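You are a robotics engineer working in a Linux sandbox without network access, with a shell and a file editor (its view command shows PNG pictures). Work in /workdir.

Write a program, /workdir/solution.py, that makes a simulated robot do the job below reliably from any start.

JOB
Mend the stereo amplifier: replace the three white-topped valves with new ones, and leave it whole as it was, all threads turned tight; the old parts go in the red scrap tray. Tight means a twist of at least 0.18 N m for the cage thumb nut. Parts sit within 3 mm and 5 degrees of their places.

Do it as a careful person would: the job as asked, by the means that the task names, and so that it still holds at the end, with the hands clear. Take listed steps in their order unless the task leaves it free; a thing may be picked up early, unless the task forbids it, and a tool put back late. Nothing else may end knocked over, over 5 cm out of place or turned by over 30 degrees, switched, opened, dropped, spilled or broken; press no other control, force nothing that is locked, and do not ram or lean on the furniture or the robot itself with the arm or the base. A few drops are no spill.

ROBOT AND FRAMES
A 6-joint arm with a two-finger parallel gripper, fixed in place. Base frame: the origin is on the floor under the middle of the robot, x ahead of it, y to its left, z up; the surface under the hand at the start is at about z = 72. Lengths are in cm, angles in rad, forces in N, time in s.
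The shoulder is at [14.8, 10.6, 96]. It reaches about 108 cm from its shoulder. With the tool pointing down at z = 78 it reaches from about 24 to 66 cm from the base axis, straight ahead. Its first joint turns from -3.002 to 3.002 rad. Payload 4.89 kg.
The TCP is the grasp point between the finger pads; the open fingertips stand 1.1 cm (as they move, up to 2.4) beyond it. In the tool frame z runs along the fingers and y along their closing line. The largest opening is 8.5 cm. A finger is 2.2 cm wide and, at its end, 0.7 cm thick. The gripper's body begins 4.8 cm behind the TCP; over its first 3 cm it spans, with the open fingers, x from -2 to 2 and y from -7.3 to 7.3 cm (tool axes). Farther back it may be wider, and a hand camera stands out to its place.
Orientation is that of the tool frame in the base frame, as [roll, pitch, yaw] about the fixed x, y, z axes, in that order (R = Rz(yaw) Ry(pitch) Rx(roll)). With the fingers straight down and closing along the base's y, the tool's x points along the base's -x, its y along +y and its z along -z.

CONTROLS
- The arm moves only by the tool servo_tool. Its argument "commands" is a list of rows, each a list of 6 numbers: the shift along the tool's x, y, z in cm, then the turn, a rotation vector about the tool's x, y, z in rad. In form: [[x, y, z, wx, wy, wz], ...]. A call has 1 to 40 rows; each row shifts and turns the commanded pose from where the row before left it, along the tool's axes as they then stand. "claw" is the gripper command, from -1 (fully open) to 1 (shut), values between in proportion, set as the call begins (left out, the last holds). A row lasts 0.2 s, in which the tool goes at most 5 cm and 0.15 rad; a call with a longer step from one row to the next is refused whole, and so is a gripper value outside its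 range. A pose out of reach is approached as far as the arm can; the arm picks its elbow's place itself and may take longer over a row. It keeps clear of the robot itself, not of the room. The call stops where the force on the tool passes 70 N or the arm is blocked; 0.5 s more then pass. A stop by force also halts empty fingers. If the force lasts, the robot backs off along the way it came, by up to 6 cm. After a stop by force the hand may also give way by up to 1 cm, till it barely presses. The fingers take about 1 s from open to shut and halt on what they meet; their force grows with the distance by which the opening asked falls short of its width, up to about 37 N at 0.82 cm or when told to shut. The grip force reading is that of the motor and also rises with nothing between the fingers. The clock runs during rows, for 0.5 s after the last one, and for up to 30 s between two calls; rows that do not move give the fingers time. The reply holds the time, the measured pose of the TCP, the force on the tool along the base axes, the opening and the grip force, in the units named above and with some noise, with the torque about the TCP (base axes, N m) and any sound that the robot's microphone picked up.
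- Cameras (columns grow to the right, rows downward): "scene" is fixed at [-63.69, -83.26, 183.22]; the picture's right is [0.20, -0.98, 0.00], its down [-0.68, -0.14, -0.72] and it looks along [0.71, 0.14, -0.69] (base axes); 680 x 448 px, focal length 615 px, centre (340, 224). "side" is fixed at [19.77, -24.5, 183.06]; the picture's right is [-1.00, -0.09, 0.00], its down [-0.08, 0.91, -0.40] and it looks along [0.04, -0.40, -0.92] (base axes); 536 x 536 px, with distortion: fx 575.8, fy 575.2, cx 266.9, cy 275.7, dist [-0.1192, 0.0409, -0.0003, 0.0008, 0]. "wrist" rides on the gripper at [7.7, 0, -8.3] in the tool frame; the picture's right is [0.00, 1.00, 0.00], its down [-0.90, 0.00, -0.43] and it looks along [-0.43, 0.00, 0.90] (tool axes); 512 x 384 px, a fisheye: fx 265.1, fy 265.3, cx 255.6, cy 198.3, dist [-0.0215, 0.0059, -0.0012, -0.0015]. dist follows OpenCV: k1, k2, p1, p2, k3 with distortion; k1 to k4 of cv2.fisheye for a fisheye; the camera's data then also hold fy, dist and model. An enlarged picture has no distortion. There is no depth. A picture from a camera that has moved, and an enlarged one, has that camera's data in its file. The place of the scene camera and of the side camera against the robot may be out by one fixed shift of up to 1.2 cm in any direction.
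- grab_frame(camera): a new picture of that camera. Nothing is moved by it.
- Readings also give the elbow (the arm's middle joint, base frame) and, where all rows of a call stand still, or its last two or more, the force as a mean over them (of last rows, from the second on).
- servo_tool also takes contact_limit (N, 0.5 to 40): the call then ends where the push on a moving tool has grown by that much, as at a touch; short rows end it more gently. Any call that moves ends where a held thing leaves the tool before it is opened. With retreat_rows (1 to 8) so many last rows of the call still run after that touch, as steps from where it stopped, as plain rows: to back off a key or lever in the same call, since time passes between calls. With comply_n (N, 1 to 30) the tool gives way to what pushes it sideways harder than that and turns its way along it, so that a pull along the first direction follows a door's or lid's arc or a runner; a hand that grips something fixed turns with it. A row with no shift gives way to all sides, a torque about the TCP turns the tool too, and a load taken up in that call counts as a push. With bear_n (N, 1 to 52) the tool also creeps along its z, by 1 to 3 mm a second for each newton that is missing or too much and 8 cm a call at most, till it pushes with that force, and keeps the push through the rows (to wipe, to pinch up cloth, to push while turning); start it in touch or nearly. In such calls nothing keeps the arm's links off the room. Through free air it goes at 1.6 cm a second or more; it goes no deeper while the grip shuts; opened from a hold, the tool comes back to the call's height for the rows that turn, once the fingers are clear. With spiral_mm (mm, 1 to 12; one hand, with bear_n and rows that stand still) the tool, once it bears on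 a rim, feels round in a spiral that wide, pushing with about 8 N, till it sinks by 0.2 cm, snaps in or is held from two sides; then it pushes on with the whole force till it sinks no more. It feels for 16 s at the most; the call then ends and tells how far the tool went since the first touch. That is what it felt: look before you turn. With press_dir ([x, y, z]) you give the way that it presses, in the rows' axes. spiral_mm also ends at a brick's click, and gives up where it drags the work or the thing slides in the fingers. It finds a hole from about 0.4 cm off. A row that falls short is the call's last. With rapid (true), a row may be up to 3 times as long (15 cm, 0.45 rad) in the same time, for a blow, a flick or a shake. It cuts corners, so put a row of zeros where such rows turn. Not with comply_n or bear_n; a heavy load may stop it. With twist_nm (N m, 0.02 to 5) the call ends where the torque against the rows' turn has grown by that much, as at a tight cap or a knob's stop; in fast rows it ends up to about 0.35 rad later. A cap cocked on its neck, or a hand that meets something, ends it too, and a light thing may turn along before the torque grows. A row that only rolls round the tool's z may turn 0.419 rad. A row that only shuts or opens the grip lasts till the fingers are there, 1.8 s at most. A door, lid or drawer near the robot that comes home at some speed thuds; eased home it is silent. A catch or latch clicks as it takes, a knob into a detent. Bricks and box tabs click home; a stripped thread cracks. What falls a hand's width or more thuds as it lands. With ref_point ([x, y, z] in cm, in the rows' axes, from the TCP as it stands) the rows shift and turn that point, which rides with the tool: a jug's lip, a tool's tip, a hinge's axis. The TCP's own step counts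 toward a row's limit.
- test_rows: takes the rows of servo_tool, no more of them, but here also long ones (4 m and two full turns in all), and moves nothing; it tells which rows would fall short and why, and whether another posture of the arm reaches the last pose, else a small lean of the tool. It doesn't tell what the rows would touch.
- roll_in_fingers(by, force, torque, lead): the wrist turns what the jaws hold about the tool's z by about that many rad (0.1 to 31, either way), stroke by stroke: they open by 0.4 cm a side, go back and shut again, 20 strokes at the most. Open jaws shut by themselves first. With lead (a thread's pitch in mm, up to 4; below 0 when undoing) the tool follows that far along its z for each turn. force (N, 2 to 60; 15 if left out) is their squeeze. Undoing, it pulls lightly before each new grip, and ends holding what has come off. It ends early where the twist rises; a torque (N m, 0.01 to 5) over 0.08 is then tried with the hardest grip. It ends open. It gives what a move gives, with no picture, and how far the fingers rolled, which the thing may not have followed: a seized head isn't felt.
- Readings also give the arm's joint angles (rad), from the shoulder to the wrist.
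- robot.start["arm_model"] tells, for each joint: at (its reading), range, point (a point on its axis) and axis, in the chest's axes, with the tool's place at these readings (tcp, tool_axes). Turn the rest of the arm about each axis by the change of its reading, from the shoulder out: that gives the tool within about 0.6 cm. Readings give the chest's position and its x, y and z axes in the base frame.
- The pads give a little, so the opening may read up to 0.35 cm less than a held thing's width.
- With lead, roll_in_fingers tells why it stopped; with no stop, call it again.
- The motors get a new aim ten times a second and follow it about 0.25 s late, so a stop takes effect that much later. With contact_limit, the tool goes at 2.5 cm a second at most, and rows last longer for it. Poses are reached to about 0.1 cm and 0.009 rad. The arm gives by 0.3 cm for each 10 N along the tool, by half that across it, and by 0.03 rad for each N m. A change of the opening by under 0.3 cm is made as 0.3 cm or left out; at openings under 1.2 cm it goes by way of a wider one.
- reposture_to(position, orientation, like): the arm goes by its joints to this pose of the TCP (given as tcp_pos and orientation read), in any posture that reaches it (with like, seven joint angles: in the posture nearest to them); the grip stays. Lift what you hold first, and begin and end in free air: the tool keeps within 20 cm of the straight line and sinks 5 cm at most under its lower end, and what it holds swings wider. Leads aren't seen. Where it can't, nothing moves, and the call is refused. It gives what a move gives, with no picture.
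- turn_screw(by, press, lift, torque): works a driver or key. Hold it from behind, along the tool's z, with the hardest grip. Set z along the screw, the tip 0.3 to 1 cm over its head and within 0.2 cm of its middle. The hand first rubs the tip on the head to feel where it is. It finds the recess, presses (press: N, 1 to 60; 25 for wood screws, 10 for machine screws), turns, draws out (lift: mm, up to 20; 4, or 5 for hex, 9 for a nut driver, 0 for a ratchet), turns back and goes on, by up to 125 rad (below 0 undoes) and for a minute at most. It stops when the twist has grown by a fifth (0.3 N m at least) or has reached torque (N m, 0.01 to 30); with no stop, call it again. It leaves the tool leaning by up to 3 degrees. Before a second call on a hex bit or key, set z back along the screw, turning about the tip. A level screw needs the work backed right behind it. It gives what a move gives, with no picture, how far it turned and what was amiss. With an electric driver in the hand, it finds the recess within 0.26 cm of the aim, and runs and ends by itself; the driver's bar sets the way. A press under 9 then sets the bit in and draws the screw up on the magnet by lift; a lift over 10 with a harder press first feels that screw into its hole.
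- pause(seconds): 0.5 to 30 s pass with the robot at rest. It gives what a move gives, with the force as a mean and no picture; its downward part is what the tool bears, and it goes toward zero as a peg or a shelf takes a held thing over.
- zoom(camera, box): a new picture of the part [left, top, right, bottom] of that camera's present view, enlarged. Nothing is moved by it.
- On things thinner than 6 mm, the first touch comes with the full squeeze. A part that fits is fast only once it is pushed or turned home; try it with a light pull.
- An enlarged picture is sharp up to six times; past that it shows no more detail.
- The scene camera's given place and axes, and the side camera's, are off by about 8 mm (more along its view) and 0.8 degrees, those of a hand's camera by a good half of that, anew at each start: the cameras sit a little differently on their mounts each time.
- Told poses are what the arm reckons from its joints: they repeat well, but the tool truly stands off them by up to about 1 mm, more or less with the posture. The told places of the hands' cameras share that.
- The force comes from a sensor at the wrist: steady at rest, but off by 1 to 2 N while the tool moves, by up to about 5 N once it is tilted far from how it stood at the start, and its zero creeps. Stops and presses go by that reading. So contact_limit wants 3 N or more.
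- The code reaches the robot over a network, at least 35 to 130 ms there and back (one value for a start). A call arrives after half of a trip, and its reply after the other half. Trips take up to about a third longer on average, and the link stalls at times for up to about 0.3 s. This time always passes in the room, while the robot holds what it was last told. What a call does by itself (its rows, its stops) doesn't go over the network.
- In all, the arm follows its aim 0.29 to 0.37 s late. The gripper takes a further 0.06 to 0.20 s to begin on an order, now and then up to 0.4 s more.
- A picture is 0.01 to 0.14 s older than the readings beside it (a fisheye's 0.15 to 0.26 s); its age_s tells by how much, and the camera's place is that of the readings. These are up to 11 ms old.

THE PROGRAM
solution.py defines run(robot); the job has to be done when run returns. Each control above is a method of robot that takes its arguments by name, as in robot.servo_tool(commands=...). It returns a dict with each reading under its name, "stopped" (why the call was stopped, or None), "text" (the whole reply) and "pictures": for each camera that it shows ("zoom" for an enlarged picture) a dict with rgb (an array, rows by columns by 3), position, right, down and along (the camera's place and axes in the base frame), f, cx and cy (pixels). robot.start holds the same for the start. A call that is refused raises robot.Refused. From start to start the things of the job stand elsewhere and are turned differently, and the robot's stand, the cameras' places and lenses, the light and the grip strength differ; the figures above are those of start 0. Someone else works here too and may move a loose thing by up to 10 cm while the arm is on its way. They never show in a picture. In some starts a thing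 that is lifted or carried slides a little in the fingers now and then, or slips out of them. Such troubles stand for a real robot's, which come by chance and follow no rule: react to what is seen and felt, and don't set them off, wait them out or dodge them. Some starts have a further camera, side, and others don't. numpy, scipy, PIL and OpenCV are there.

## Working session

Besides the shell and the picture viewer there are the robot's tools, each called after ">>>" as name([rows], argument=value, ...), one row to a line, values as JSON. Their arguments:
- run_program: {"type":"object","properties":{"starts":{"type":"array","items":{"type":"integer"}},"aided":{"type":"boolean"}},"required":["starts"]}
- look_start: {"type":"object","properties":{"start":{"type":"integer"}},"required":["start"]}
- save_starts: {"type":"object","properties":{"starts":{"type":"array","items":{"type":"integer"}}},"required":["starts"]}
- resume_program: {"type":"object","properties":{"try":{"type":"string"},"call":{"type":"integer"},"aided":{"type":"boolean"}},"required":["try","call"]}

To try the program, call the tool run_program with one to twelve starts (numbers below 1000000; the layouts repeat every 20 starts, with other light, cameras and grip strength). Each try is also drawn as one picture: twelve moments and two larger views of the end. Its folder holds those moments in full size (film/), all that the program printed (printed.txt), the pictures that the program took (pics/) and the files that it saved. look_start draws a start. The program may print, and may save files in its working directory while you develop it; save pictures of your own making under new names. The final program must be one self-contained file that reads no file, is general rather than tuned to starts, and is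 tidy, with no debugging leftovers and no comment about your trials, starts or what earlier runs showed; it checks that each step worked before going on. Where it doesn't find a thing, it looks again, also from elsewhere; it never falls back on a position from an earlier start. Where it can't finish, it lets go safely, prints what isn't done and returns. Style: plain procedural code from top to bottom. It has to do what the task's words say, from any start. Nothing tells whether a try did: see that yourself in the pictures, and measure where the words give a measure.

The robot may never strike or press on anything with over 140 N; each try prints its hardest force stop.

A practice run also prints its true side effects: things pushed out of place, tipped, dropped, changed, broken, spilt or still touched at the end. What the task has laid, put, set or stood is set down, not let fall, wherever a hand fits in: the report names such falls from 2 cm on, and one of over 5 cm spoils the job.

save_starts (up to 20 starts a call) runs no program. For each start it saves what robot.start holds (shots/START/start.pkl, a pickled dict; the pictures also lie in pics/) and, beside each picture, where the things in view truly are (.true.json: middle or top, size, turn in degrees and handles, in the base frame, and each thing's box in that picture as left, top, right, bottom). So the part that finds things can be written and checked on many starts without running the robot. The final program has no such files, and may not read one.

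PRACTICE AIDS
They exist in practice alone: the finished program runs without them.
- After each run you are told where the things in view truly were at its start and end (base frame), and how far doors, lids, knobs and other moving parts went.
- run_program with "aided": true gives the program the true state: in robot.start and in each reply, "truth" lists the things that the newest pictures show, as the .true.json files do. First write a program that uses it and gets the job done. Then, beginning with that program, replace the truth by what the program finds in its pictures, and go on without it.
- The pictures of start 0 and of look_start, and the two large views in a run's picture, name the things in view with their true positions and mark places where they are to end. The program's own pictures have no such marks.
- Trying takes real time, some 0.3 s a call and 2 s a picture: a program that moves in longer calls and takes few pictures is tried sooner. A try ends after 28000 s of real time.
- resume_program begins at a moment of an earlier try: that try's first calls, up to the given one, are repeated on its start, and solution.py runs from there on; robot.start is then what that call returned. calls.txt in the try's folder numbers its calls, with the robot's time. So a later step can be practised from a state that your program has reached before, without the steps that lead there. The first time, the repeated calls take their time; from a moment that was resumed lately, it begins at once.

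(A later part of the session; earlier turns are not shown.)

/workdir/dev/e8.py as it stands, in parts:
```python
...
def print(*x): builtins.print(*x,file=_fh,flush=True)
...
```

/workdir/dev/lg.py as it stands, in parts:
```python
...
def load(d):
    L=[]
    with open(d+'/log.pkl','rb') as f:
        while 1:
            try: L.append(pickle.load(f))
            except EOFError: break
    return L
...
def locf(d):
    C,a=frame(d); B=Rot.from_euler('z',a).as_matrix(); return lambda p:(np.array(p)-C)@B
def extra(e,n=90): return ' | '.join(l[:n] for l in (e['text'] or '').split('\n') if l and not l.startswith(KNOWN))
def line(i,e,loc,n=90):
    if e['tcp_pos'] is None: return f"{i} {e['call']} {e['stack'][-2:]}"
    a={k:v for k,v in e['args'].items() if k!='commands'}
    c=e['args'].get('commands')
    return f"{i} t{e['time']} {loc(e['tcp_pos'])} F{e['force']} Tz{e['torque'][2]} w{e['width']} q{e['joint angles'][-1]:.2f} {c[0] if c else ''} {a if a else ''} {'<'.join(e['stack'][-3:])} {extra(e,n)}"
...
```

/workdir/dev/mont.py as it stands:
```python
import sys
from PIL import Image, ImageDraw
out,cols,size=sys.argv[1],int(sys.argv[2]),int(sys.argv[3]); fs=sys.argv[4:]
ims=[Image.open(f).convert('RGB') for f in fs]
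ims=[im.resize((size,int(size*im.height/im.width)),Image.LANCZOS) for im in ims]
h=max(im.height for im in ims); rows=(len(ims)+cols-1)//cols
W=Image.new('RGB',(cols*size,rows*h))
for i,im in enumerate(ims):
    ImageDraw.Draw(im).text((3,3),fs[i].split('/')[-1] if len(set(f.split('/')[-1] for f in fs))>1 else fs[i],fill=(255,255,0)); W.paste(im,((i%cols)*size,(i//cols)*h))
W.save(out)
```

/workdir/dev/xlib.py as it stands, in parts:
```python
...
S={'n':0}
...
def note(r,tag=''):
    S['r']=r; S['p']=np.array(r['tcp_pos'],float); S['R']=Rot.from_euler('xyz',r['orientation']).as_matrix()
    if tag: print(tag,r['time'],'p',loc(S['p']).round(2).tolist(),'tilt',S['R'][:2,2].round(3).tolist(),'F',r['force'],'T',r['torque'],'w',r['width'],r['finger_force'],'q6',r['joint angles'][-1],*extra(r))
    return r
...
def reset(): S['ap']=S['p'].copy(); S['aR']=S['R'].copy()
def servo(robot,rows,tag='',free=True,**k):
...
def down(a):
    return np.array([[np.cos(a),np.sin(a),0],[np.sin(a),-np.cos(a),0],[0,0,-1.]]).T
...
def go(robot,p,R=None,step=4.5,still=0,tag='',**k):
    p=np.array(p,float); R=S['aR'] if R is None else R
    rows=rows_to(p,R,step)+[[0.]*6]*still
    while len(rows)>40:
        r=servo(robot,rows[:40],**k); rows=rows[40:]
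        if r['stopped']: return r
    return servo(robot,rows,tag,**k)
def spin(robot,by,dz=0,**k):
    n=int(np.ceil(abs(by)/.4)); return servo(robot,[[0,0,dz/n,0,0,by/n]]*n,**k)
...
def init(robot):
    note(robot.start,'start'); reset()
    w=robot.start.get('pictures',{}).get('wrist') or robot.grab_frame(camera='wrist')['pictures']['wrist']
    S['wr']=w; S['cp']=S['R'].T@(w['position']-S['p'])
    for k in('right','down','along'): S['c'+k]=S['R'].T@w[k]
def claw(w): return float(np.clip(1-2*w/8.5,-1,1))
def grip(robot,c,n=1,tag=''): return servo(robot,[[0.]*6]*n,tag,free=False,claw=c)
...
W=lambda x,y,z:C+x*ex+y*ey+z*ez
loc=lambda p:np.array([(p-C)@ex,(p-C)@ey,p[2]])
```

View /workdir/runs/009_start6/film.png

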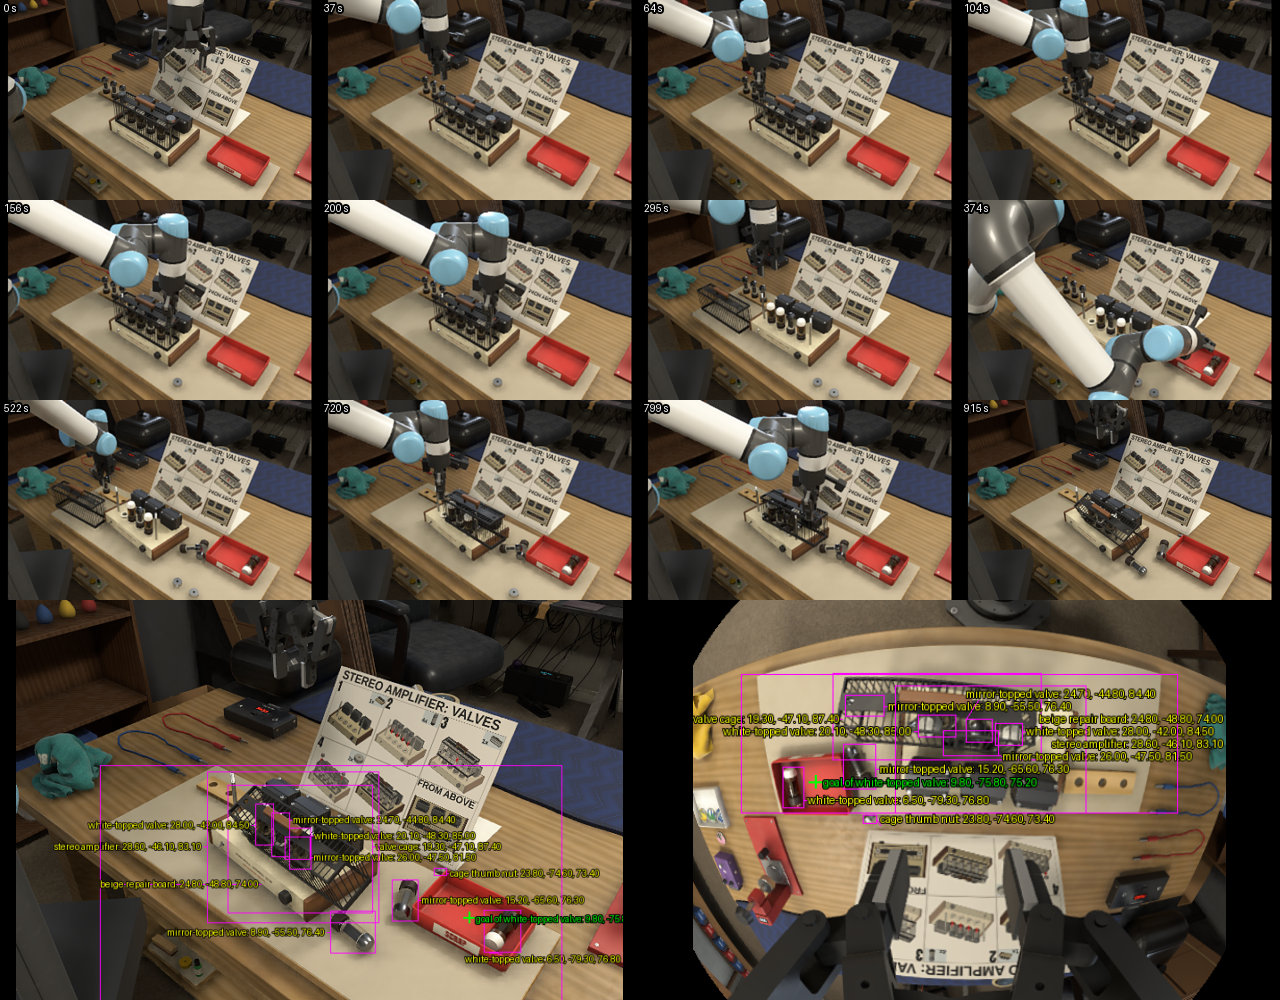

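```bash
cd /workdir; python3 dev/lg.py runs/009_start4 288 298 'valve cage' | cut -c1-200; python3 - <<'EOF'
import sys; sys.path.insert(0,'dev')
from lg import *
d='runs/009_start13'; L=load(d); loc=locf(d)
for i in range(300,313):
    e=L[i]; print(line(i,e,loc)[:150],[loc(t['centre']) for t in e['truth'] if 'nut' in t['name']])
for s in (6,17):
    d=f'runs/009_start{s}'; L=load(d); loc=locf(d); n=0
    for i,e in enumerate(L):
        if e['tcp_pos'] is not None and ('meet' in e['text'] or 'stopped' in e['text'] and '70' in e['text'].split('stopped')[1][:60]) and n<9: n+=1; print(s,i,loc(e['tcp_pos']),e['tcp_pos'],e['joint angles'],e['force'],extra(e,60))
EOF
```

```text
288 t501.7 [-25.03   1.99 115.04] F[-0.5, -0.5, 0.7] Tz0.0 w5.04 q-0.16 13  servo:17<go:40 
       valve cage [-28.46  -4.89  81.2 ] -135.0 0
289 grab_frame ['grab:47']
       valve cage [-28.46  -4.89  81.2 ] -135.0 0
290 t504.0 [-39.36   2.68  96.05] F[-0.1, -0.6, 0.5] Tz0.0 w5.04 q0.07 7  servo:17<go:40<nadir:103 
       valve cage [-28.46  -4.89  81.2 ] -135.0 0
291 zoom ['zoom_at:67', 'nadir:103']
       valve cage [-28.46  -4.89  81.2 ] -135.0 0
292 t506.1 [-17.68   2.72  96.05] F[-0.4, -0.1, 0.8] Tz0.01 w5.04 q-0.27 6  servo:17<go:40<nadir:103 
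       valve cage [-28.46  -4.89  81.2 ] -135.0 0
293 zoom ['zoom_at:67', 'nadir:103']
       valve cage [-28.46  -4.89  81.2 ] -135.0 0
294 grab_frame ['things:91', 'where:93']
       valve cage [-28.46  -4.89  81.2 ] -135.0 0
295 t509.6 [-28.53  -4.99 102.96] F[0.1, -0.4, 0.7] Tz0.02 w5.04 q1.46 12  servo:17<go:40 
       valve cage [-28.46  -4.89  81.2 ] -135.0 0
296 t511.1 [-28.51  -4.99  87.91] F[-0.3, -0.6, 0.5] Tz0.03 w5.04 q1.46 4  servo:17<go:40 
       valve cage [-31.07   2.11  79.7 ] -139.0 81
297 t512.6 [-28.51  -4.99  87.93] F[-0.3, -0.6, 0.6] Tz0.02 w0.0 q1.46 1 {'claw': 1} servo:17<grip:78 
       valve cage [-31.28   1.62  78.2 ] -139.0 90
300 t504.8 [ 0.   -0.06 93.14] F[0.8, -0.5, -0.1] Tz0.01 w4.0 q0.78 1 {'claw': 0.05882352941176472} servo:17<grip:78  [array([20.02, -7.97, 75.5 ]), array([25.96, -7.97, 75.5 ])]
301 t505.9 [  0.    -0.06 100.03] F[0.3, 0.1, -0.1] Tz-0.02 w4.0 q0.78 2  servo:17<go:40  [array([20.02, -7.97, 75.5 ]), array([25.96, -7.97, 75.5 ])]
302 t509.2 [ 20.05  -8.07 103.  ] F[0.7, 0.6, 0.4] Tz0.0 w4.52 q-1.09 13 {'claw': -0.05882352941176472} servo:17<go:40<screw:150  [array([20.02, -7.97, 75.5 ]), array([25.96, -7.97, 75.5 ])]
303 grab_frame ['grab:47', 'screw:150'] [array([20.02, -7.97, 75.5 ]), array([25.96, -7.97, 75.5 ])]
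304 t511.1 [20.11 -0.37 88.  ] F[0.0, 0.8, 0.4] Tz0.0 w4.52 q-0.99 5  go:40<nadir:103<screw:150  [array([20.02, -7.97, 75.5 ]), array([25.96, -7.97, 75.5 ])]
305 zoom ['nadir:103', 'screw:150'] [array([20.02, -7.97, 75.5 ]), array([25.96, -7.97, 75.5 ])]
306 grab_frame ['where:93', 'screw:150'] [array([20.02, -7.97, 75.5 ]), array([25.96, -7.97, 75.5 ])]
307 t512.4 [20.02 -8.04 88.02] F[0.7, 0.8, -0.4] Tz0.01 w4.52 q-1.09 2  servo:17<go:40<screw:151  [array([20.02, -7.97, 75.5 ]), array([25.96, -7.97, 75.5 ])]
308 t513.7 [20.02 -8.05 77.27] F[-0.5, 0.1, 0.8] Tz0.01 w4.52 q-1.09 3  servo:17<go:40<screw:151  [array([24.34, -2.1 , 75.5 ]), array([25.96, -7.97, 75.5 ])]
309 t515.2 [20.01 -8.05 77.29] F[-0.3, 0.0, 0.8] Tz0.0 w0.0 q-1.09 1 {'claw': 1} servo:17<grip:78<screw:151  [array([24.34, -2.1 , 75.5 ]), array([25.96, -7.97, 75.5 ])]
310 t517.0 [19.94 -8.05 99.97] F[0.5, 0.3, -0.6] Tz-0.01 w0.0 q-1.09 6  servo:17<go:40<screw:151  [array([24.34, -2.1 , 75.5 ]), array([25.96, -7.97, 75.5 ])]
311 t519.7 [-10.83   7.67  97.  ] F[0.1, -0.1, 0.8] Tz-0.01 w0.0 q-0.56 9  go:40<nadir:103<screw:151  [array([24.34, -2.1 , 75.5 ]), array([25.96, -7.97, 75.5 ])]
312 zoom ['nadir:103', 'screw:151'] [array([24.34, -2.1 , 75.5 ]), array([25.96, -7.97, 75.5 ])]
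6 108 [26.   -8.   99.35] [-1.41, -59.4, 99.35] [-1.92, 0.272, 0.0, 1.646, 1.922, 1.573, -1.131] [-0.2, -0.2, -0.6] out of reach, approached as far as the arm can: row 1 (row 1
6 160 [35.01  6.8  88.7 ] [2.68, -76.24, 88.7] [-2.058, 0.731, 0.0, 1.705, 2.859, 0.646, 2.087] [-0.3, -0.1, 0.1] out of reach, approached as far as the arm can: row 2 (row 2
6 161 [35.02  6.8  88.68] [2.67, -76.24, 88.68] [-2.058, 0.731, 0.0, 1.705, 2.861, 0.644, 2.087] [-0.4, 0.1, 0.0] out of reach, approached as far as the arm can: row 1 (row 1
6 162 [35.02  6.8  88.68] [2.67, -76.24, 88.68] [-2.058, 0.731, 0.0, 1.705, 2.861, 0.644, 2.087] [-0.5, 0.2, 0.0] out of reach, approached as far as the arm can: row 1 (row 1
6 163 [35.02  6.8  88.68] [2.67, -76.24, 88.68] [-2.058, 0.731, 0.0, 1.705, 2.861, 0.644, 2.087] [-0.3, 0.1, 0.1] out of reach, approached as far as the arm can: row 1 (row 1
6 164 [35.02  6.8  88.68] [2.67, -76.24, 88.68] [-2.058, 0.731, 0.0, 1.705, 2.861, 0.644, 2.087] [-0.4, 0.1, 0.2] out of reach, approached as far as the arm can: row 1 (row 1
6 165 [34.92  6.73 88.69] [2.7, -76.12, 88.69] [-2.059, 0.73, 0.0, 1.709, 2.862, 0.644, 2.086] [-0.5, -0.1, 0.0] out of reach, approached as far as the arm can: row 1 (row 1
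6 166 [34.92  6.74 88.7 ] [2.7, -76.13, 88.7] [-2.059, 0.73, 0.0, 1.709, 2.861, 0.644, 2.086] [-0.5, -0.2, 0.1] out of reach, approached as far as the arm can: row 1 (row 1
6 173 [34.87  6.81 88.71] [2.79, -76.14, 88.71] [-2.058, 0.73, 0.0, 1.709, 2.864, 0.644, 2.089] [-0.6, 0.1, 0.4] out of reach, approached as far as the arm can: row 1 (row 1
17 63 [ 16.42  -7.04 100.12] [-1.03, -60.37, 100.12] [-1.909, 0.29, 0.0, 1.604, 1.89, 1.571, -1.121] [-0.1, 0.2, -0.2] out of reach, approached as far as the arm can: row 8 (row 8
17 66 [16.5  -7.07 99.78] [-1.11, -60.41, 99.78] [-1.911, 0.293, 0.0, 1.607, 1.899, 1.571, -1.122] [-0.1, 0.1, -0.2] out of reach, approached as far as the arm can: row 1 (row 1
17 74 [16.49 -7.08 99.78] [-1.11, -60.4, 99.78] [-1.911, 0.293, 0.0, 1.607, 1.899, 1.571, -1.122] [0.1, 0.0, 0.1] out of reach, approached as far as the arm can: row 1 (row 1
17 110 [ 19.9   -4.86 100.01] [-1.95, -64.38, 100.01] [-1.901, 0.384, 0.0, 1.475, 1.859, 1.573, -1.115] [-0.2, 0.1, -0.1] out of reach, approached as far as the arm can: row 3 (row 3
17 113 [20.1  -4.91 99.4 ] [-2.13, -64.48, 99.4] [-1.902, 0.391, 0.0, 1.482, 1.873, 1.573, -1.119] [0.0, 0.1, 0.1] out of reach, approached as far as the arm can: row 1 (row 1
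17 121 [24.91 -7.4  85.88] [-7.29, -66.12, 85.88] [-1.969, 0.579, 0.0, 1.569, 2.15, 1.574, -1.183] [-0.4, -0.1, -0.3] out of reach, approached as far as the arm can: row 3 (row 3
17 165 [35.02  6.81 95.43] [-4.39, -83.32, 95.43] [-2.098, 0.777, 0.0, 1.367, 2.517, 0.627, 2.023] [0.2, -0.5, -0.1] out of reach, approached as far as the arm can: row 3 (row 3
17 166 [35.03  6.82 95.42] [-4.39, -83.33, 95.42] [-2.098, 0.778, 0.0, 1.367, 2.519, 0.627, 2.023] [0.2, -0.6, -0.5] out of reach, approached as far as the arm can: row 1 (row 1
17 167 [35.03  6.82 95.42] [-4.39, -83.33, 95.42] [-2.098, 0.778, 0.0, 1.367, 2.519, 0.627, 2.023] [-0.2, -0.8, -0.4] out of reach, approached as far as the arm can: row 1 (row 1
```

```bash
cd /workdir; cat > dev/slips.py <<'EOF'
import sys; sys.path.insert(0,'dev')
from lg import *
def slips(d,thr=.17):
    L=load(d); loc=locf(d); last=None
    for i,e in enumerate(L):
        if e['tcp_pos'] is None or 'truth' not in e: continue
        if e['finger_force']<15 or e['width']<.5: last=None; continue
        R=Rot.from_euler('xyz',e['orientation']).as_matrix(); p=np.array(e['tcp_pos'])
        c=[(R.T@(np.array(t['centre'])-p),t) for t in e['truth'] if 'centre' in t and ('valve' in t['name'] or 'nut' in t['name']) and (('cage'==t['name'][-4:])==(e['width']<2))]
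        c=[q for q in c if np.hypot(*q[0][:2])<2.2 and abs(q[0][2])<9]
        if not c: continue
        r,t=min(c,key=lambda q:np.hypot(*q[0][:2]))
        if last is not None and np.linalg.norm(r-last)>thr: print(d[-7:],i,e['time'],t['name'],last,'->',r,'tilt',t['tilt'],'yaw',t['yaw'],e['stack'][-2:],e['force'][2],e['width'])
        last=r
if __name__=='__main__':
    for d in sys.argv[1:]: slips(d)
EOF
python3 dev/slips.py runs/009_start{4,7,9,11,12,13,14,16} | grep -v "screw:15[4-9]\|unscrew" | cut -c1-170 | head -40; for s in 7 9 11 12 14 16; do grep ^tight runs/009_start$s/dbg.txt | sed 's/.*T \[.*, .*, \(.*\)\] w.*q6 \([-0-9.]*\).*/\1@\2/' | tr '\n' ' '; echo; done;  grep -h "^feel" runs/009*/dbg.txt | cut -c1-90; grep -l -i crack runs/009*/dbg.txt
```

```text
_start4 183 347.2 white-topped valve [0.01 0.03 3.14] -> [ 0.01 -0.    3.4 ] tilt 0 yaw -135.0 ['go:40', 'pull:126'] -0.5 3.09
_start4 269 473.0 mirror-topped valve [-0.03  0.05  3.2 ] -> [-0.04  0.05  3.41] tilt 1 yaw -135.0 ['go:40', 'new:140'] -0.3 3.09
_start7 146 267.2 white-topped valve [0.13 0.05 3.08] -> [-0.   -0.1   3.14] tilt 1 yaw 135.0 ['go:40', 'lay:130'] -0.1 3.07
_start7 166 301.1 white-topped valve [0.03 0.06 3.15] -> [-0.06 -0.09  3.14] tilt 1 yaw 135.0 ['go:40', 'lay:130'] 0.5 3.07
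_start7 317 524.9 cage thumb nut [0.02 0.14 1.72] -> [-0.01 -0.15  1.75] tilt 1 yaw -10.0 ['spin:42', 'screw:152'] -0.3 2.69
start13 149 273.5 white-topped valve [-0.01  0.02  3.13] -> [0.18 0.03 3.25] tilt 57 yaw 135.0 ['go:40', 'lay:133'] 0.9 3.08
start16 375 635.9 cage thumb nut [-0.07  0.03  1.76] -> [-0.03  0.01  1.96] tilt 3 yaw -125.0 ['go:40', 'screw:151'] -1.0 2.76
0.03@0.778 0.05@0.787 0.05@0.799 0.04@0.808 0.05@0.82 -0.08@0.829 0.06@0.836 0.01@0.85 0.03@0.857 0.0@0.869 0.01@0.754 0.0@0.763 0.02@0.77 0.02@0.78 0.02@0.789 0.01@0.796 0.03@0.812 0.02@0.82 0.01@0.829 0.01@0.838 
0.02@0.75 0.01@0.764 0.04@0.777 0.07@0.785 0.06@0.796 0.0@0.805 0.05@0.819 0.0@0.826 0.06@0.834 -0.01@0.846 0.02@0.782 0.2@0.789 0.15@0.803 0.2@0.81 0.14@0.824 0.09@0.829 0.24@0.841 0.11@0.848 0.16@0.86 0.15@0.867 
-0.06@0.667 0.0@0.677 -0.04@0.684 -0.05@0.695 0.01@0.703 -0.07@0.714 -0.05@0.723 -0.1@0.731 -0.03@0.74 -0.02@0.752 -0.04@0.78 -0.02@0.789 -0.07@0.798 0.06@0.81 -0.07@0.819 -0.07@0.827 -0.03@0.838 0.05@0.846 0.03@0.857 0.06@0.864 
-0.05@0.808 0.06@0.815 0.09@0.826 0.16@0.834 0.15@0.85 0.11@0.855 0.19@0.862 0.15@0.876 0.19@0.883 0.17@0.895 0.08@0.803 0.13@0.81 0.18@0.824 0.07@0.831 0.11@0.838 0.2@0.852 0.11@0.857 0.22@0.871 0.13@0.878 0.12@0.892 
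-0.01@0.857 0.07@0.862 0.19@0.871 0.15@0.885 0.07@0.892 0.11@0.899 0.09@0.915 0.11@0.922 0.14@0.934 0.07@0.939 0.02@0.766 0.03@0.775 0.06@0.785 0.04@0.796 0.01@0.805 0.08@0.813 0.03@0.824 0.09@0.834 0.12@0.843 0.04@0.853 
0.24@0.791 0.06@0.798 0.1@0.812 0.17@0.819 0.12@0.826 0.09@0.84 0.2@0.846 0.15@0.86 0.09@0.866 0.11@0.878 -0.05@0.747 0.01@0.761 0.08@0.77 0.06@0.778 0.02@0.789 0.07@0.798 0.01@0.806 0.03@0.815 0.09@0.829 0.0@0.838 
feel 33.9 p [10.83, -0.02, 93.77] tilt [0.001, 0.001] F [-0.1, -0.1, 1.4] T [0.01, -0.01, 
feel 33.6 p [10.8, -0.05, 93.72] tilt [0.001, 0.004] F [-0.6, 0.2, -0.3] T [-0.04, -0.05, 
feel 36.2 p [10.74, 0.01, 93.75] tilt [0.002, -0.003] F [0.4, -0.5, 0.5] T [0.03, 0.05, -0
feel 34.6 p [10.84, 0.04, 93.75] tilt [-0.003, 0.0] F [0.3, 0.2, 0.5] T [-0.03, 0.02, -0.0
feel 32.5 p [10.79, 0.07, 93.77] tilt [-0.002, 0.001] F [-0.2, -0.1, 0.4] T [0.02, -0.04, 
feel 35.4 p [10.8, -0.03, 93.77] tilt [0.005, -0.003] F [0.1, 0.1, 0.5] T [-0.04, 0.02, 0.
feel 31.7 p [10.82, 0.04, 93.78] tilt [-0.001, -0.001] F [0.4, -0.4, -0.2] T [0.04, 0.07, 
feel 33.3 p [10.78, -0.01, 93.86] tilt [0.003, 0.006] F [0.2, -0.8, 0.8] T [0.1, 0.03, 0.0
feel 35.4 p [10.81, -0.02, 93.77] tilt [-0.002, 0.001] F [-0.7, 0.0, 0.9] T [0.0, -0.13, 0
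```

```bash
cd /workdir; python3 - <<'EOF'
import sys; sys.path.insert(0,'dev')
from lg import *
for s in (7,16):
    d=f'runs/009_start{s}'; L=load(d); loc=locf(d)
    idx=[i for i,e in enumerate(L) if e['tcp_pos'] and 'torque grew' in e['text']]
    for i0 in idx[:1]:
      for i in [i0-5]+list(range(i0-1,i0+12)):
        e=L[i]; p=np.array(e['tcp_pos']); t=min([t for t in e['truth'] if 'nut' in t['name']],key=lambda t:np.linalg.norm(np.array(t['centre'])-p))
        print(s,i,loc(p),e['force'],e['torque'],e['width'],e['finger_force'],e['joint angles'][-1],loc(t['centre']),t['yaw'])
print(L[i0]['text']); print(L[i0+3]['text'])
EOF
```

```text
7 348 [-10.74  -0.06  92.44] [-3.1, 1.0, 4.8] [0.0, 0.01, 0.0] 2.8 30.6 2.847 [-10.85  -0.01  90.7 ] -171.0
7 352 [-10.74  -0.03  92.42] [-3.6, 0.1, 2.1] [-0.07, 0.0, -0.02] 2.75 30.9 -2.848 [-10.85  -0.01  90.7 ] -170.0
7 353 [-10.71   0.01  92.38] [0.5, 0.0, -0.3] [-0.11, 0.22, -0.12] 2.72 30.8 0.771 [-10.85  -0.01  90.6 ] -9.0
7 354 [-10.71   0.01  92.38] [0.0, 0.2, -0.9] [-0.14, 0.01, 0.03] 2.72 31.0 0.778 [-10.85  -0.01  90.6 ] -9.0
7 355 [-10.71   0.01  92.38] [0.3, -0.2, -0.7] [-0.18, -0.01, 0.05] 2.72 30.6 0.787 [-10.85  -0.01  90.6 ] -10.0
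7 356 [-10.71   0.01  92.38] [0.9, -0.4, -0.5] [-0.16, 0.09, 0.05] 2.72 31.4 0.799 [-10.85  -0.01  90.6 ] -10.0
7 357 [-10.71   0.01  92.38] [1.0, -0.2, -0.4] [-0.19, 0.1, 0.04] 2.72 30.7 0.808 [-10.85  -0.01  90.6 ] -11.0
7 358 [-10.71   0.01  92.38] [-0.1, 0.2, -0.3] [-0.17, -0.12, 0.05] 2.72 31.1 0.82 [-10.85  -0.01  90.6 ] -11.0
7 359 [-10.71   0.01  92.38] [-0.7, 1.4, 1.2] [0.01, 0.04, -0.08] 2.72 30.5 0.829 [-10.85  -0.01  90.6 ] -12.0
7 360 [-10.71   0.01  92.37] [0.6, -0.6, 0.1] [-0.15, -0.03, 0.06] 2.69 30.7 0.836 [-10.85  -0.01  90.6 ] -12.0
7 361 [-10.71   0.01  92.37] [-0.4, 1.8, 1.4] [-0.12, -0.1, 0.01] 2.69 31.1 0.85 [-10.85  -0.01  90.6 ] -13.0
7 362 [-10.71   0.01  92.37] [0.7, -0.9, -0.2] [-0.03, 0.19, 0.03] 2.69 31.3 0.857 [-10.85  -0.01  90.6 ] -13.0
7 363 [-10.71   0.01  92.37] [-0.9, 1.1, 1.4] [0.08, -0.03, 0.0] 2.69 30.5 0.869 [-10.85  -0.01  90.6 ] -13.0
7 364 [-10.71   0.01  92.37] [-0.3, 0.0, 0.0] [-0.03, -0.03, -0.01] 4.48 0.1 0.869 [-10.85  -0.01  90.6 ] -13.0
16 348 [-10.77   0.1   92.42] [-1.5, 0.2, 3.9] [0.1, -0.05, 0.05] 2.72 44.9 2.848 [-10.81  -0.01  90.7 ] -169.0
16 352 [-10.74   0.11  92.41] [-3.4, -0.2, 1.7] [0.04, 0.01, 0.01] 2.68 44.7 -2.85 [-10.81  -0.01  90.7 ] -169.0
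16 353 [-10.85   0.01  92.35] [-0.7, -1.0, 0.6] [0.16, 0.2, -0.2] 2.68 45.0 0.789 [-10.81  -0.01  90.6 ] -16.0
16 354 [-10.85   0.01  92.35] [0.9, -1.6, -0.4] [-0.14, 0.02, 0.24] 2.68 45.1 0.791 [-10.81  -0.01  90.6 ] -16.0
16 355 [-10.85   0.01  92.34] [-0.9, 1.1, 1.2] [0.19, -0.04, 0.06] 2.68 45.0 0.798 [-10.81  -0.01  90.6 ] -16.0
16 356 [-10.85   0.01  92.34] [0.1, -0.8, -0.2] [0.2, 0.25, 0.1] 2.68 44.8 0.812 [-10.81  -0.01  90.6 ] -17.0
16 357 [-10.85   0.01  92.34] [0.8, -1.7, 0.0] [0.0, 0.14, 0.17] 2.68 45.0 0.819 [-10.81  -0.01  90.6 ] -17.0
16 358 [-10.85   0.01  92.33] [-0.7, 0.9, 0.4] [-0.15, -0.27, 0.12] 2.68 44.8 0.826 [-10.81  -0.01  90.6 ] -18.0
16 359 [-10.85   0.01  92.33] [-1.1, 0.9, 1.4] [0.27, 0.04, 0.09] 2.72 44.7 0.84 [-10.81  -0.01  90.6 ] -18.0
16 360 [-10.85   0.01  92.33] [-0.2, -0.3, -0.3] [-0.28, -0.23, 0.2] 2.72 45.4 0.846 [-10.81  -0.01  90.6 ] -19.0
16 361 [-10.85   0.01  92.33] [-0.4, 0.8, 0.0] [-0.19, -0.2, 0.15] 2.72 44.9 0.86 [-10.81  -0.01  90.6 ] -19.0
16 362 [-10.85   0.01  92.33] [-0.7, 1.7, 1.5] [0.09, -0.02, 0.09] 2.72 45.5 0.866 [-10.81  -0.01  90.6 ] -19.0
16 363 [-10.85   0.01  92.32] [-0.6, 1.0, 1.5] [0.29, 0.13, 0.11] 2.72 44.8 0.878 [-10.81  -0.01  90.6 ] -20.0
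16 364 [-10.85   0.02  92.33] [-0.3, -0.3, -0.5] [0.03, -0.04, -0.01] 4.48 0.0 0.88 [-10.81  -0.01  90.6 ] -20.0
time: 609.0
tcp_pos: [33.84, -56.68, 92.35]
orientation: [-3.14, -0.001, 1.024]
force: [-0.7, -1.0, 0.6]
torque: [0.16, 0.2, -0.2]
width: 2.68
finger_force: 45.0
joint angles: [-1.328, 0.414, 0.0, 1.642, 2.054, 1.571, 0.789]
elbow: [10.8, -16.42, 134.91]
joints allow a turn about the tool's z of: [2.269, -3.84]
chest position: [-0.0, -0.02, 96.01]
chest axes: [[1.0, 0.0, 0.0], [0.0, 1.0, 0.0], [0.0, 0.0, 1.0]]
stopped in row 12: the torque grew by the amount asked; the commanded pose is now the measured one
time: 612.8
tcp_pos: [33.84, -56.68, 92.34]
orientation: [3.141, -0.002, 1.002]
force: [0.1, -0.8, -0.2]
mean force: [-0.19, -0.13, 0.28]
torque: [0.2, 0.25, 0.1]
width: 2.68
finger_force: 44.8
joint angles: [-1.328, 0.414, 0.0, 1.644, 2.056, 1.569, 0.812]
elbow: [10.8, -16.42, 134.91]
joints allow a turn about the tool's z of: [2.094, -3.84]
chest position: [-0.0, -0.02, 96.01]
chest axes: [[1.0, 0.0, 0.0], [0.0, 1.0, 0.0], [0.0, 0.0, 1.0]]
```

```bash
cd /workdir
cat > dev/e9.py <<'EOF'
import builtins
_fh=open('dbg.txt','a')
def print(*x): builtins.print(*x,file=_fh,flush=True)
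def run(robot):
    global C,a,ex,ey,FR,LF
    T=robot.start['truth']; T=T if isinstance(T,list) else T['things']
    cage=[t for t in T if t['name']=='valve cage'][0]
    a=np.radians(cage['yaw']); C=np.array([*(np.round(np.array(cage['centre'][:2])/.70711)*.70711),0])
    ex=np.array([np.cos(a),np.sin(a),0]); ey=np.array([-np.sin(a),np.cos(a),0])
    init(robot); FR=down(a-np.pi/2)
    go(robot,W(-10.8,0,110),FR,claw=claw(4.2)); spin(robot,-S['r']['joint angles'][-1]-.5); go(robot,W(-10.8,0,92.4),still=1); robot.grab_frame(camera='wrist'); grip(robot,1)
    for i in range(12): servo(robot,[[0,0,0,0,0,-.05]]*2,free=False)
    for i in range(50): 
        r=servo(robot,[[0,0,0,0,0,.03]]*2,free=False)
    grip(robot,claw(4.2)); go(robot,W(-10.8,0,100)); go(robot,W(10.8,0,100),FR); go(robot,W(10.8,0,92.4),still=1); robot.grab_frame(camera='wrist'); grip(robot,1)
    spin(robot,-1.5,free=False)
    note(robot.roll_in_fingers(by=6,force=60,torque=.3,lead=1))
    note(robot.roll_in_fingers(by=6,force=60,torque=.3,lead=1))
EOF
cat dev/xlib.py dev/e9.py dev/proxy.py > solution.py
```

```text
(no output)
```

>>> run_program(starts=[7,16], aided=true)

```text
start 7: the program ran to its end; ended at 112 s after 76 calls; force stops 0; side effects: none; picture: runs/010_start7/film.png
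truly, at the start (base frame, cm): valve cage middle [33.2, -57.3, 86.4], turned -135.0 degrees; mirror-topped valve middle [65.8, -41.0, 79.6], turned -135.0 degrees; mirror-topped valve middle [61.9, -44.9, 79.6], turned -135.0 degrees; mirror-topped valve middle [31.6, -58.9, 84.4], turned -135.0 degrees; mirror-topped valve middle [58.0, -48.8, 79.6], turned -135.0 degrees; cage thumb nut middle [40.9, -49.6, 90.6], turned -135.0 degrees; cage thumb nut middle [25.6, -64.9, 90.6], turned -135.0 degrees; white-topped valve middle [38.1, -52.4, 84.4], turned -135.0 degrees; white-topped valve middle [34.9, -55.6, 84.4], turned -135.0 degrees; white-topped valve middle [28.4, -62.1, 84.4], turned -135.0 degrees; scrap top [20.2, -86.6, 75.2], turned -135.0 degrees
truly, at the end (base frame, cm): valve cage middle [33.3, -57.3, 86.4], turned -135.0 degrees; mirror-topped valve middle [65.8, -41.0, 79.6], turned -135.0 degrees; mirror-topped valve middle [61.9, -44.9, 79.6], turned -135.0 degrees; mirror-topped valve middle [31.6, -58.9, 84.4], turned -135.0 degrees; mirror-topped valve middle [58.0, -48.8, 79.6], turned -135.0 degrees; cage thumb nut middle [40.9, -49.6, 90.6], turned -155.0 degrees; cage thumb nut middle [25.6, -64.9, 90.6], turned -153.0 degrees; white-topped valve middle [38.1, -52.4, 84.4], turned -135.0 degrees; white-topped valve middle [34.9, -55.6, 84.4], turned -135.0 degrees; white-topped valve middle [28.4, -62.1, 84.4], turned -135.0 degrees; scrap top [20.2, -86.6, 75.2], turned -135.0 degrees; stereo amplifier middle [35.7, -59.7, 83.1], turned -135.0 degrees; beige repair board middle [35.4, -59.4, 74.0], turned -135.0 degrees; red scrap tray middle [20.2, -86.6, 76.5], turned -135.0 degrees; leaflet middle [60.1, -80.3, 85.3], turned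 -134.0 degrees

start 16: the program ran to its end; ended at 117 s after 76 calls; force stops 0; side effects: none; picture: runs/010_start16/film.png
truly, at the start (base frame, cm): valve cage middle [26.2, -64.3, 86.4], turned -135.0 degrees; mirror-topped valve middle [58.7, -48.1, 79.6], turned -135.0 degrees; mirror-topped valve middle [54.8, -52.0, 79.6], turned -135.0 degrees; mirror-topped valve middle [24.5, -66.0, 84.4], turned -135.0 degrees; mirror-topped valve middle [50.9, -55.9, 79.6], turned -135.0 degrees; cage thumb nut middle [33.8, -56.7, 90.6], turned -135.0 degrees; cage thumb nut middle [18.5, -72.0, 90.6], turned -135.0 degrees; white-topped valve middle [31.1, -59.5, 84.4], turned -135.0 degrees; white-topped valve middle [27.8, -62.7, 84.4], turned -135.0 degrees; white-topped valve middle [21.3, -69.2, 84.4], turned -135.0 degrees; scrap top [13.1, -93.7, 75.2], turned -135.0 degrees
truly, at the end (base frame, cm): valve cage middle [26.2, -64.3, 86.4], turned -135.0 degrees; mirror-topped valve middle [58.7, -48.1, 79.6], turned -135.0 degrees; mirror-topped valve middle [54.8, -52.0, 79.6], turned -135.0 degrees; mirror-topped valve middle [24.5, -66.0, 84.4], turned -135.0 degrees; mirror-topped valve middle [50.9, -55.9, 79.6], turned -135.0 degrees; cage thumb nut middle [33.8, -56.7, 90.6], turned -164.0 degrees; cage thumb nut middle [18.5, -72.0, 90.6], turned -150.0 degrees; white-topped valve middle [31.1, -59.5, 84.4], turned -135.0 degrees; white-topped valve middle [27.8, -62.7, 84.4], turned -135.0 degrees; white-topped valve middle [21.3, -69.2, 84.4], turned -135.0 degrees; scrap top [13.1, -93.7, 75.2], turned -135.0 degrees; stereo amplifier middle [28.6, -66.8, 83.1], turned -135.0 degrees; beige repair board middle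 [28.3, -66.5, 74.0], turned -135.0 degrees; red scrap tray middle [13.1, -93.7, 76.5], turned -135.0 degrees; leaflet middle [51.8, -86.7, 85.3], turned -130.0 degrees
```

```bash
cd /workdir; python3 - <<'EOF'
import sys; sys.path.insert(0,'dev')
from lg import *
for s in (7,16):
    d=f'runs/010_start{s}'; L=load(d); loc=locf(d); out=[]
    for i,e in enumerate(L):
        if e['tcp_pos'] is None or e['finger_force']<15 and e['call']!='roll_in_fingers': continue
        p=np.array(e['tcp_pos']); t=min([t for t in e['truth'] if 'nut' in t['name']],key=lambda t:np.linalg.norm(np.array(t['centre'])-p))
        out.append(f"{e['joint angles'][-1]:.2f}/{t['yaw']:.0f}/{e['torque'][2]}")
        if extra(e): out.append('['+extra(e,250)+']')
    print(s,' '.join(out))
EOF
```

```text
7 -0.50/-135/0.05 -0.59/-129/-0.07 -0.69/-124/-0.05 -0.80/-118/-0.04 -0.90/-112/-0.05 -0.99/-107/-0.05 -1.09/-101/-0.04 -1.19/-95/-0.04 -1.29/-90/-0.04 -1.39/-84/-0.03 -1.49/-78/-0.03 -1.60/-72/-0.04 -1.70/-67/-0.05 -1.64/-70/0.01 -1.58/-73/0.01 -1.52/-77/0.01 -1.46/-81/0.02 -1.40/-84/0.01 -1.34/-87/0.0 -1.28/-91/0.01 -1.22/-94/0.01 -1.16/-98/0.01 -1.10/-102/0.01 -1.04/-105/0.02 -0.98/-108/0.02 -0.92/-112/0.01 -0.86/-115/0.0 -0.80/-119/0.02 -0.74/-122/0.03 -0.68/-126/0.02 -0.62/-129/0.04 -0.56/-132/0.09 -0.50/-135/0.1 -0.44/-139/0.19 -0.39/-142/0.19 -0.33/-145/0.29 -0.26/-145/0.25 -0.20/-145/0.12 -0.14/-145/0.13 -0.08/-146/0.1 -0.02/-146/0.07 0.04/-146/0.17 0.09/-146/0.32 0.15/-149/0.27 0.21/-150/0.28 0.27/-151/0.32 0.33/-151/0.22 0.40/-152/0.22 0.46/-152/0.17 0.52/-152/0.11 0.58/-152/0.06 0.64/-152/0.09 0.70/-152/0.22 0.75/-153/0.29 0.82/-153/0.11 0.88/-153/0.23 0.94/-154/0.28 1.00/-154/0.15 1.06/-154/0.16 1.12/-154/0.12 1.18/-154/0.09 1.24/-154/0.22 1.29/-155/0.32 -0.69/-135/0.0 -2.18/-49/-0.04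 -1.15/-153/-0.01 [fingers rolled: 1.85 | strokes: 3 | stopped: the twist at the wrist rose to the torque asked for] -1.11/-153/-0.01 [fingers rolled: 0.0 | strokes: 2 | stopped: the twist at the wrist rose to the torque asked for]
16 -0.50/-135/0.03 -0.59/-129/-0.06 -0.69/-124/-0.06 -0.79/-118/-0.03 -0.90/-112/-0.03 -1.00/-106/-0.04 -1.09/-101/-0.03 -1.19/-95/-0.04 -1.29/-89/-0.06 -1.40/-83/-0.06 -1.49/-78/-0.03 -1.59/-72/-0.04 -1.70/-66/-0.05 -1.64/-69/0.0 -1.58/-73/0.02 -1.52/-76/0.03 -1.46/-80/0.01 -1.40/-83/0.01 -1.34/-87/0.0 -1.28/-90/0.01 -1.22/-94/0.01 -1.16/-97/0.01 -1.10/-101/0.01 -1.03/-104/0.02 -0.98/-107/0.01 -0.92/-111/0.01 -0.85/-114/0.02 -0.80/-118/0.02 -0.74/-121/0.03 -0.68/-125/0.01 -0.62/-128/0.03 -0.56/-131/0.07 -0.50/-135/0.11 -0.44/-138/0.14 -0.38/-141/0.19 -0.32/-143/0.23 -0.26/-143/0.16 -0.20/-143/0.12 -0.15/-144/0.24 -0.08/-146/0.29 -0.02/-149/0.37 0.03/-152/0.44 0.09/-154/0.46 0.15/-156/0.52 0.21/-158/0.53 0.27/-159/0.47 0.34/-159/0.41 0.39/-160/0.28 0.46/-160/0.3 0.52/-160/0.23 0.58/-160/0.16 0.64/-160/0.15 0.69/-161/0.27 0.75/-161/0.52 0.81/-162/0.21 0.87/-163/0.44 0.93/-163/0.34 0.99/-164/0.36 1.06/-164/0.3 1.12/-164/0.16 1.18/-164/0.1 1.24/-164/0.22 1.29/-164/0.39 -0.79/-135/-0.01 -2.30/-49/-0.04 -0.37/-145/-0.02 [fingers rolled: 1.449 | strokes: 3 | stopped: the twist at the wrist rose to the torque asked for] -0.29/-150/0.01 [fingers rolled: 0.0 | strokes: 2 | stopped: the twist at the wrist rose to the torque asked for]
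```

```bash
cd /workdir
sed -n 294,297p runs/009_start4/calls.txt; cat > dev/e10.py <<'EOF'
def run(robot):
    note(robot.start); reset()
    robot.grab_frame(camera='wrist')
    for i in range(16):
        r=servo(robot,[[0,0,1,0,0,0]],contact_limit=3)
        if r['stopped']: break
    robot.pause(seconds=1); robot.grab_frame(camera='wrist')
EOF
cat dev/xlib.py dev/e10.py dev/proxy.py > solution.py
```

```text
294 506.4 s grab_frame
295 509.6 s servo_tool
296 511.1 s servo_tool
297 512.6 s servo_tool
```

>>> resume_program(try="009_start4", call=295, aided=true)

```text
start 4: the program ran to its end; ended at 530 s after 19 calls; force stops 0; side effects: none; picture: runs/011_start4/film.png
truly, at the start (base frame, cm): valve cage middle [33.2, -57.3, 86.4], turned -135.0 degrees; mirror-topped valve middle [65.8, -41.0, 79.6], turned -135.0 degrees; mirror-topped valve middle [61.9, -44.9, 79.6], turned -135.0 degrees; mirror-topped valve middle [31.6, -58.9, 84.4], turned -135.0 degrees; mirror-topped valve middle [58.0, -48.8, 79.6], turned -135.0 degrees; cage thumb nut middle [40.9, -49.6, 90.6], turned -135.0 degrees; cage thumb nut middle [25.6, -64.9, 90.6], turned -135.0 degrees; white-topped valve middle [38.1, -52.4, 84.4], turned -135.0 degrees; white-topped valve middle [34.9, -55.6, 84.4], turned -135.0 degrees; white-topped valve middle [28.4, -62.1, 84.4], turned -135.0 degrees; scrap top [20.2, -86.6, 75.2], turned -135.0 degrees
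truly, at the end (base frame, cm): valve cage middle [57.3, -38.1, 81.2], turned -126.0 degrees; mirror-topped valve middle [38.1, -52.4, 84.4], turned -135.0 degrees; mirror-topped valve middle [34.9, -55.6, 84.3], turned -135.0 degrees; mirror-topped valve middle [31.6, -58.9, 84.4], turned -135.0 degrees; mirror-topped valve middle [28.4, -62.1, 84.3], turned -135.0 degrees; cage thumb nut middle [13.4, -65.8, 75.5], turned -151.0 degrees; cage thumb nut middle [9.2, -70.0, 75.5], turned -133.0 degrees; white-topped valve middle [17.1, -90.2, 76.8], turned -136.0 degrees; white-topped valve middle [20.8, -86.1, 76.8], turned -134.0 degrees; white-topped valve middle [23.6, -83.0, 76.8], turned -135.0 degrees; scrap top [20.2, -86.6, 75.2], turned -135.0 degrees; stereo amplifier middle [35.7, -59.7, 83.1], turned -135.0 degrees; beige repair board middle [35.4, -59.4, 74.0], turned -135.0 degrees; blue lead plug middle [79.0, -29.9, 72.7], turned 137.0 degrees; blue lead plug middle [83.9, -34.8, 72.7], turned -46.0 degrees; red lead plug middle [89.6, -40.5, 72.7], turned -46.0 degrees
truly, parts that move: badge press plunger slides from 0 (shut) to 31 (open) mm: -0 at the start, -0 to -0 on the way, -0 at the end; badge die slide slides from 0 (shut) to 100 (open) mm: 0 at the start, 0 to 0 on the way, 0 at the end
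```

```bash
cd /workdir; python3 - <<'EOF'
import sys; sys.path.insert(0,'dev')
from lg import *
d='runs/011_start4'; L=load(d); loc=locf(d)
for i,e in enumerate(L):
    t=[t for t in e['truth'] if t['name']=='valve cage']
    if e['tcp_pos'] and t: print(i,e['time'],loc(e['tcp_pos']),e['force'],loc(t[0]['centre']),t[0]['yaw'],t[0]['tilt'],extra(e,40))
EOF
python3 dev/mont.py v/a.png 4 400 runs/009_start7/{hole,top0,top2,g0s,g0r,g0b,phole0,nan,nas,nah,pa,cage2}.png; python3 dev/mont.py v/b.png 3 512 runs/009_start7/{survey2,survey3,survey4,cage0,cage4,naw}.png
```

```text
0 509.6 [-28.55  -4.99 102.97] [0.1, -0.4, 0.7] [-28.46  -4.89  81.2 ] -135.0 0 
2 510.8 [-28.55  -4.99 101.93] [-0.2, -0.1, 0.7] [-28.46  -4.89  81.2 ] -135.0 0 
3 512.0 [-28.55  -4.99 100.94] [-0.1, -0.4, 0.7] [-28.46  -4.89  81.2 ] -135.0 0 
4 513.1 [-28.57  -4.99  99.98] [-0.2, -0.5, 0.9] [-28.46  -4.89  81.2 ] -135.0 0 
5 514.3 [-28.55  -4.99  98.99] [-0.4, -0.4, 0.6] [-28.46  -4.89  81.2 ] -135.0 0 
6 515.5 [-28.54  -4.97  97.98] [-0.4, -0.3, 0.6] [-28.46  -4.89  81.2 ] -135.0 0 
7 516.6 [-28.55  -4.98  96.94] [-0.2, -0.6, 0.8] [-28.46  -4.89  81.2 ] -135.0 0 
8 517.7 [-28.55  -4.96  96.  ] [-0.1, -0.4, 0.7] [-28.46  -4.89  81.2 ] -135.0 0 
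9 518.9 [-28.56  -4.98  94.98] [-0.5, -0.5, 0.8] [-28.46  -4.89  81.2 ] -135.0 0 
10 520.0 [-28.55  -4.98  93.99] [0.0, -0.3, 0.5] [-30.22   1.83  81.7 ] -127.0 10 
11 521.2 [-28.55  -4.99  92.97] [0.0, -0.1, 0.2] [-30.58   3.46  81.2 ] -126.0 0 
12 522.3 [-28.53  -4.95  91.96] [-0.4, -0.5, 0.2] [-30.58   3.46  81.2 ] -126.0 0 
13 523.5 [-28.5   -5.03  90.99] [0.0, -0.4, 0.5] [-30.58   3.46  81.2 ] -126.0 0 
14 524.6 [-28.52  -4.99  89.94] [-0.1, -0.3, 0.7] [-30.58   3.46  81.2 ] -126.0 0 
15 525.8 [-28.5   -5.    89.01] [-0.5, -0.2, 0.5] [-30.58   3.46  81.2 ] -126.0 0 
16 526.9 [-28.5   -5.01  87.98] [-0.1, -0.2, 0.7] [-30.58   3.46  81.2 ] -126.0 0 
17 528.1 [-28.5   -4.99  87.  ] [0.2, -0.2, 0.7] [-30.58   3.46  81.2 ] -126.0 0 
18 529.7 [-28.5   -4.99  87.  ] [-0.2, -0.2, 1.0] [-30.58   3.46  81.2 ] -126.0 0 
```

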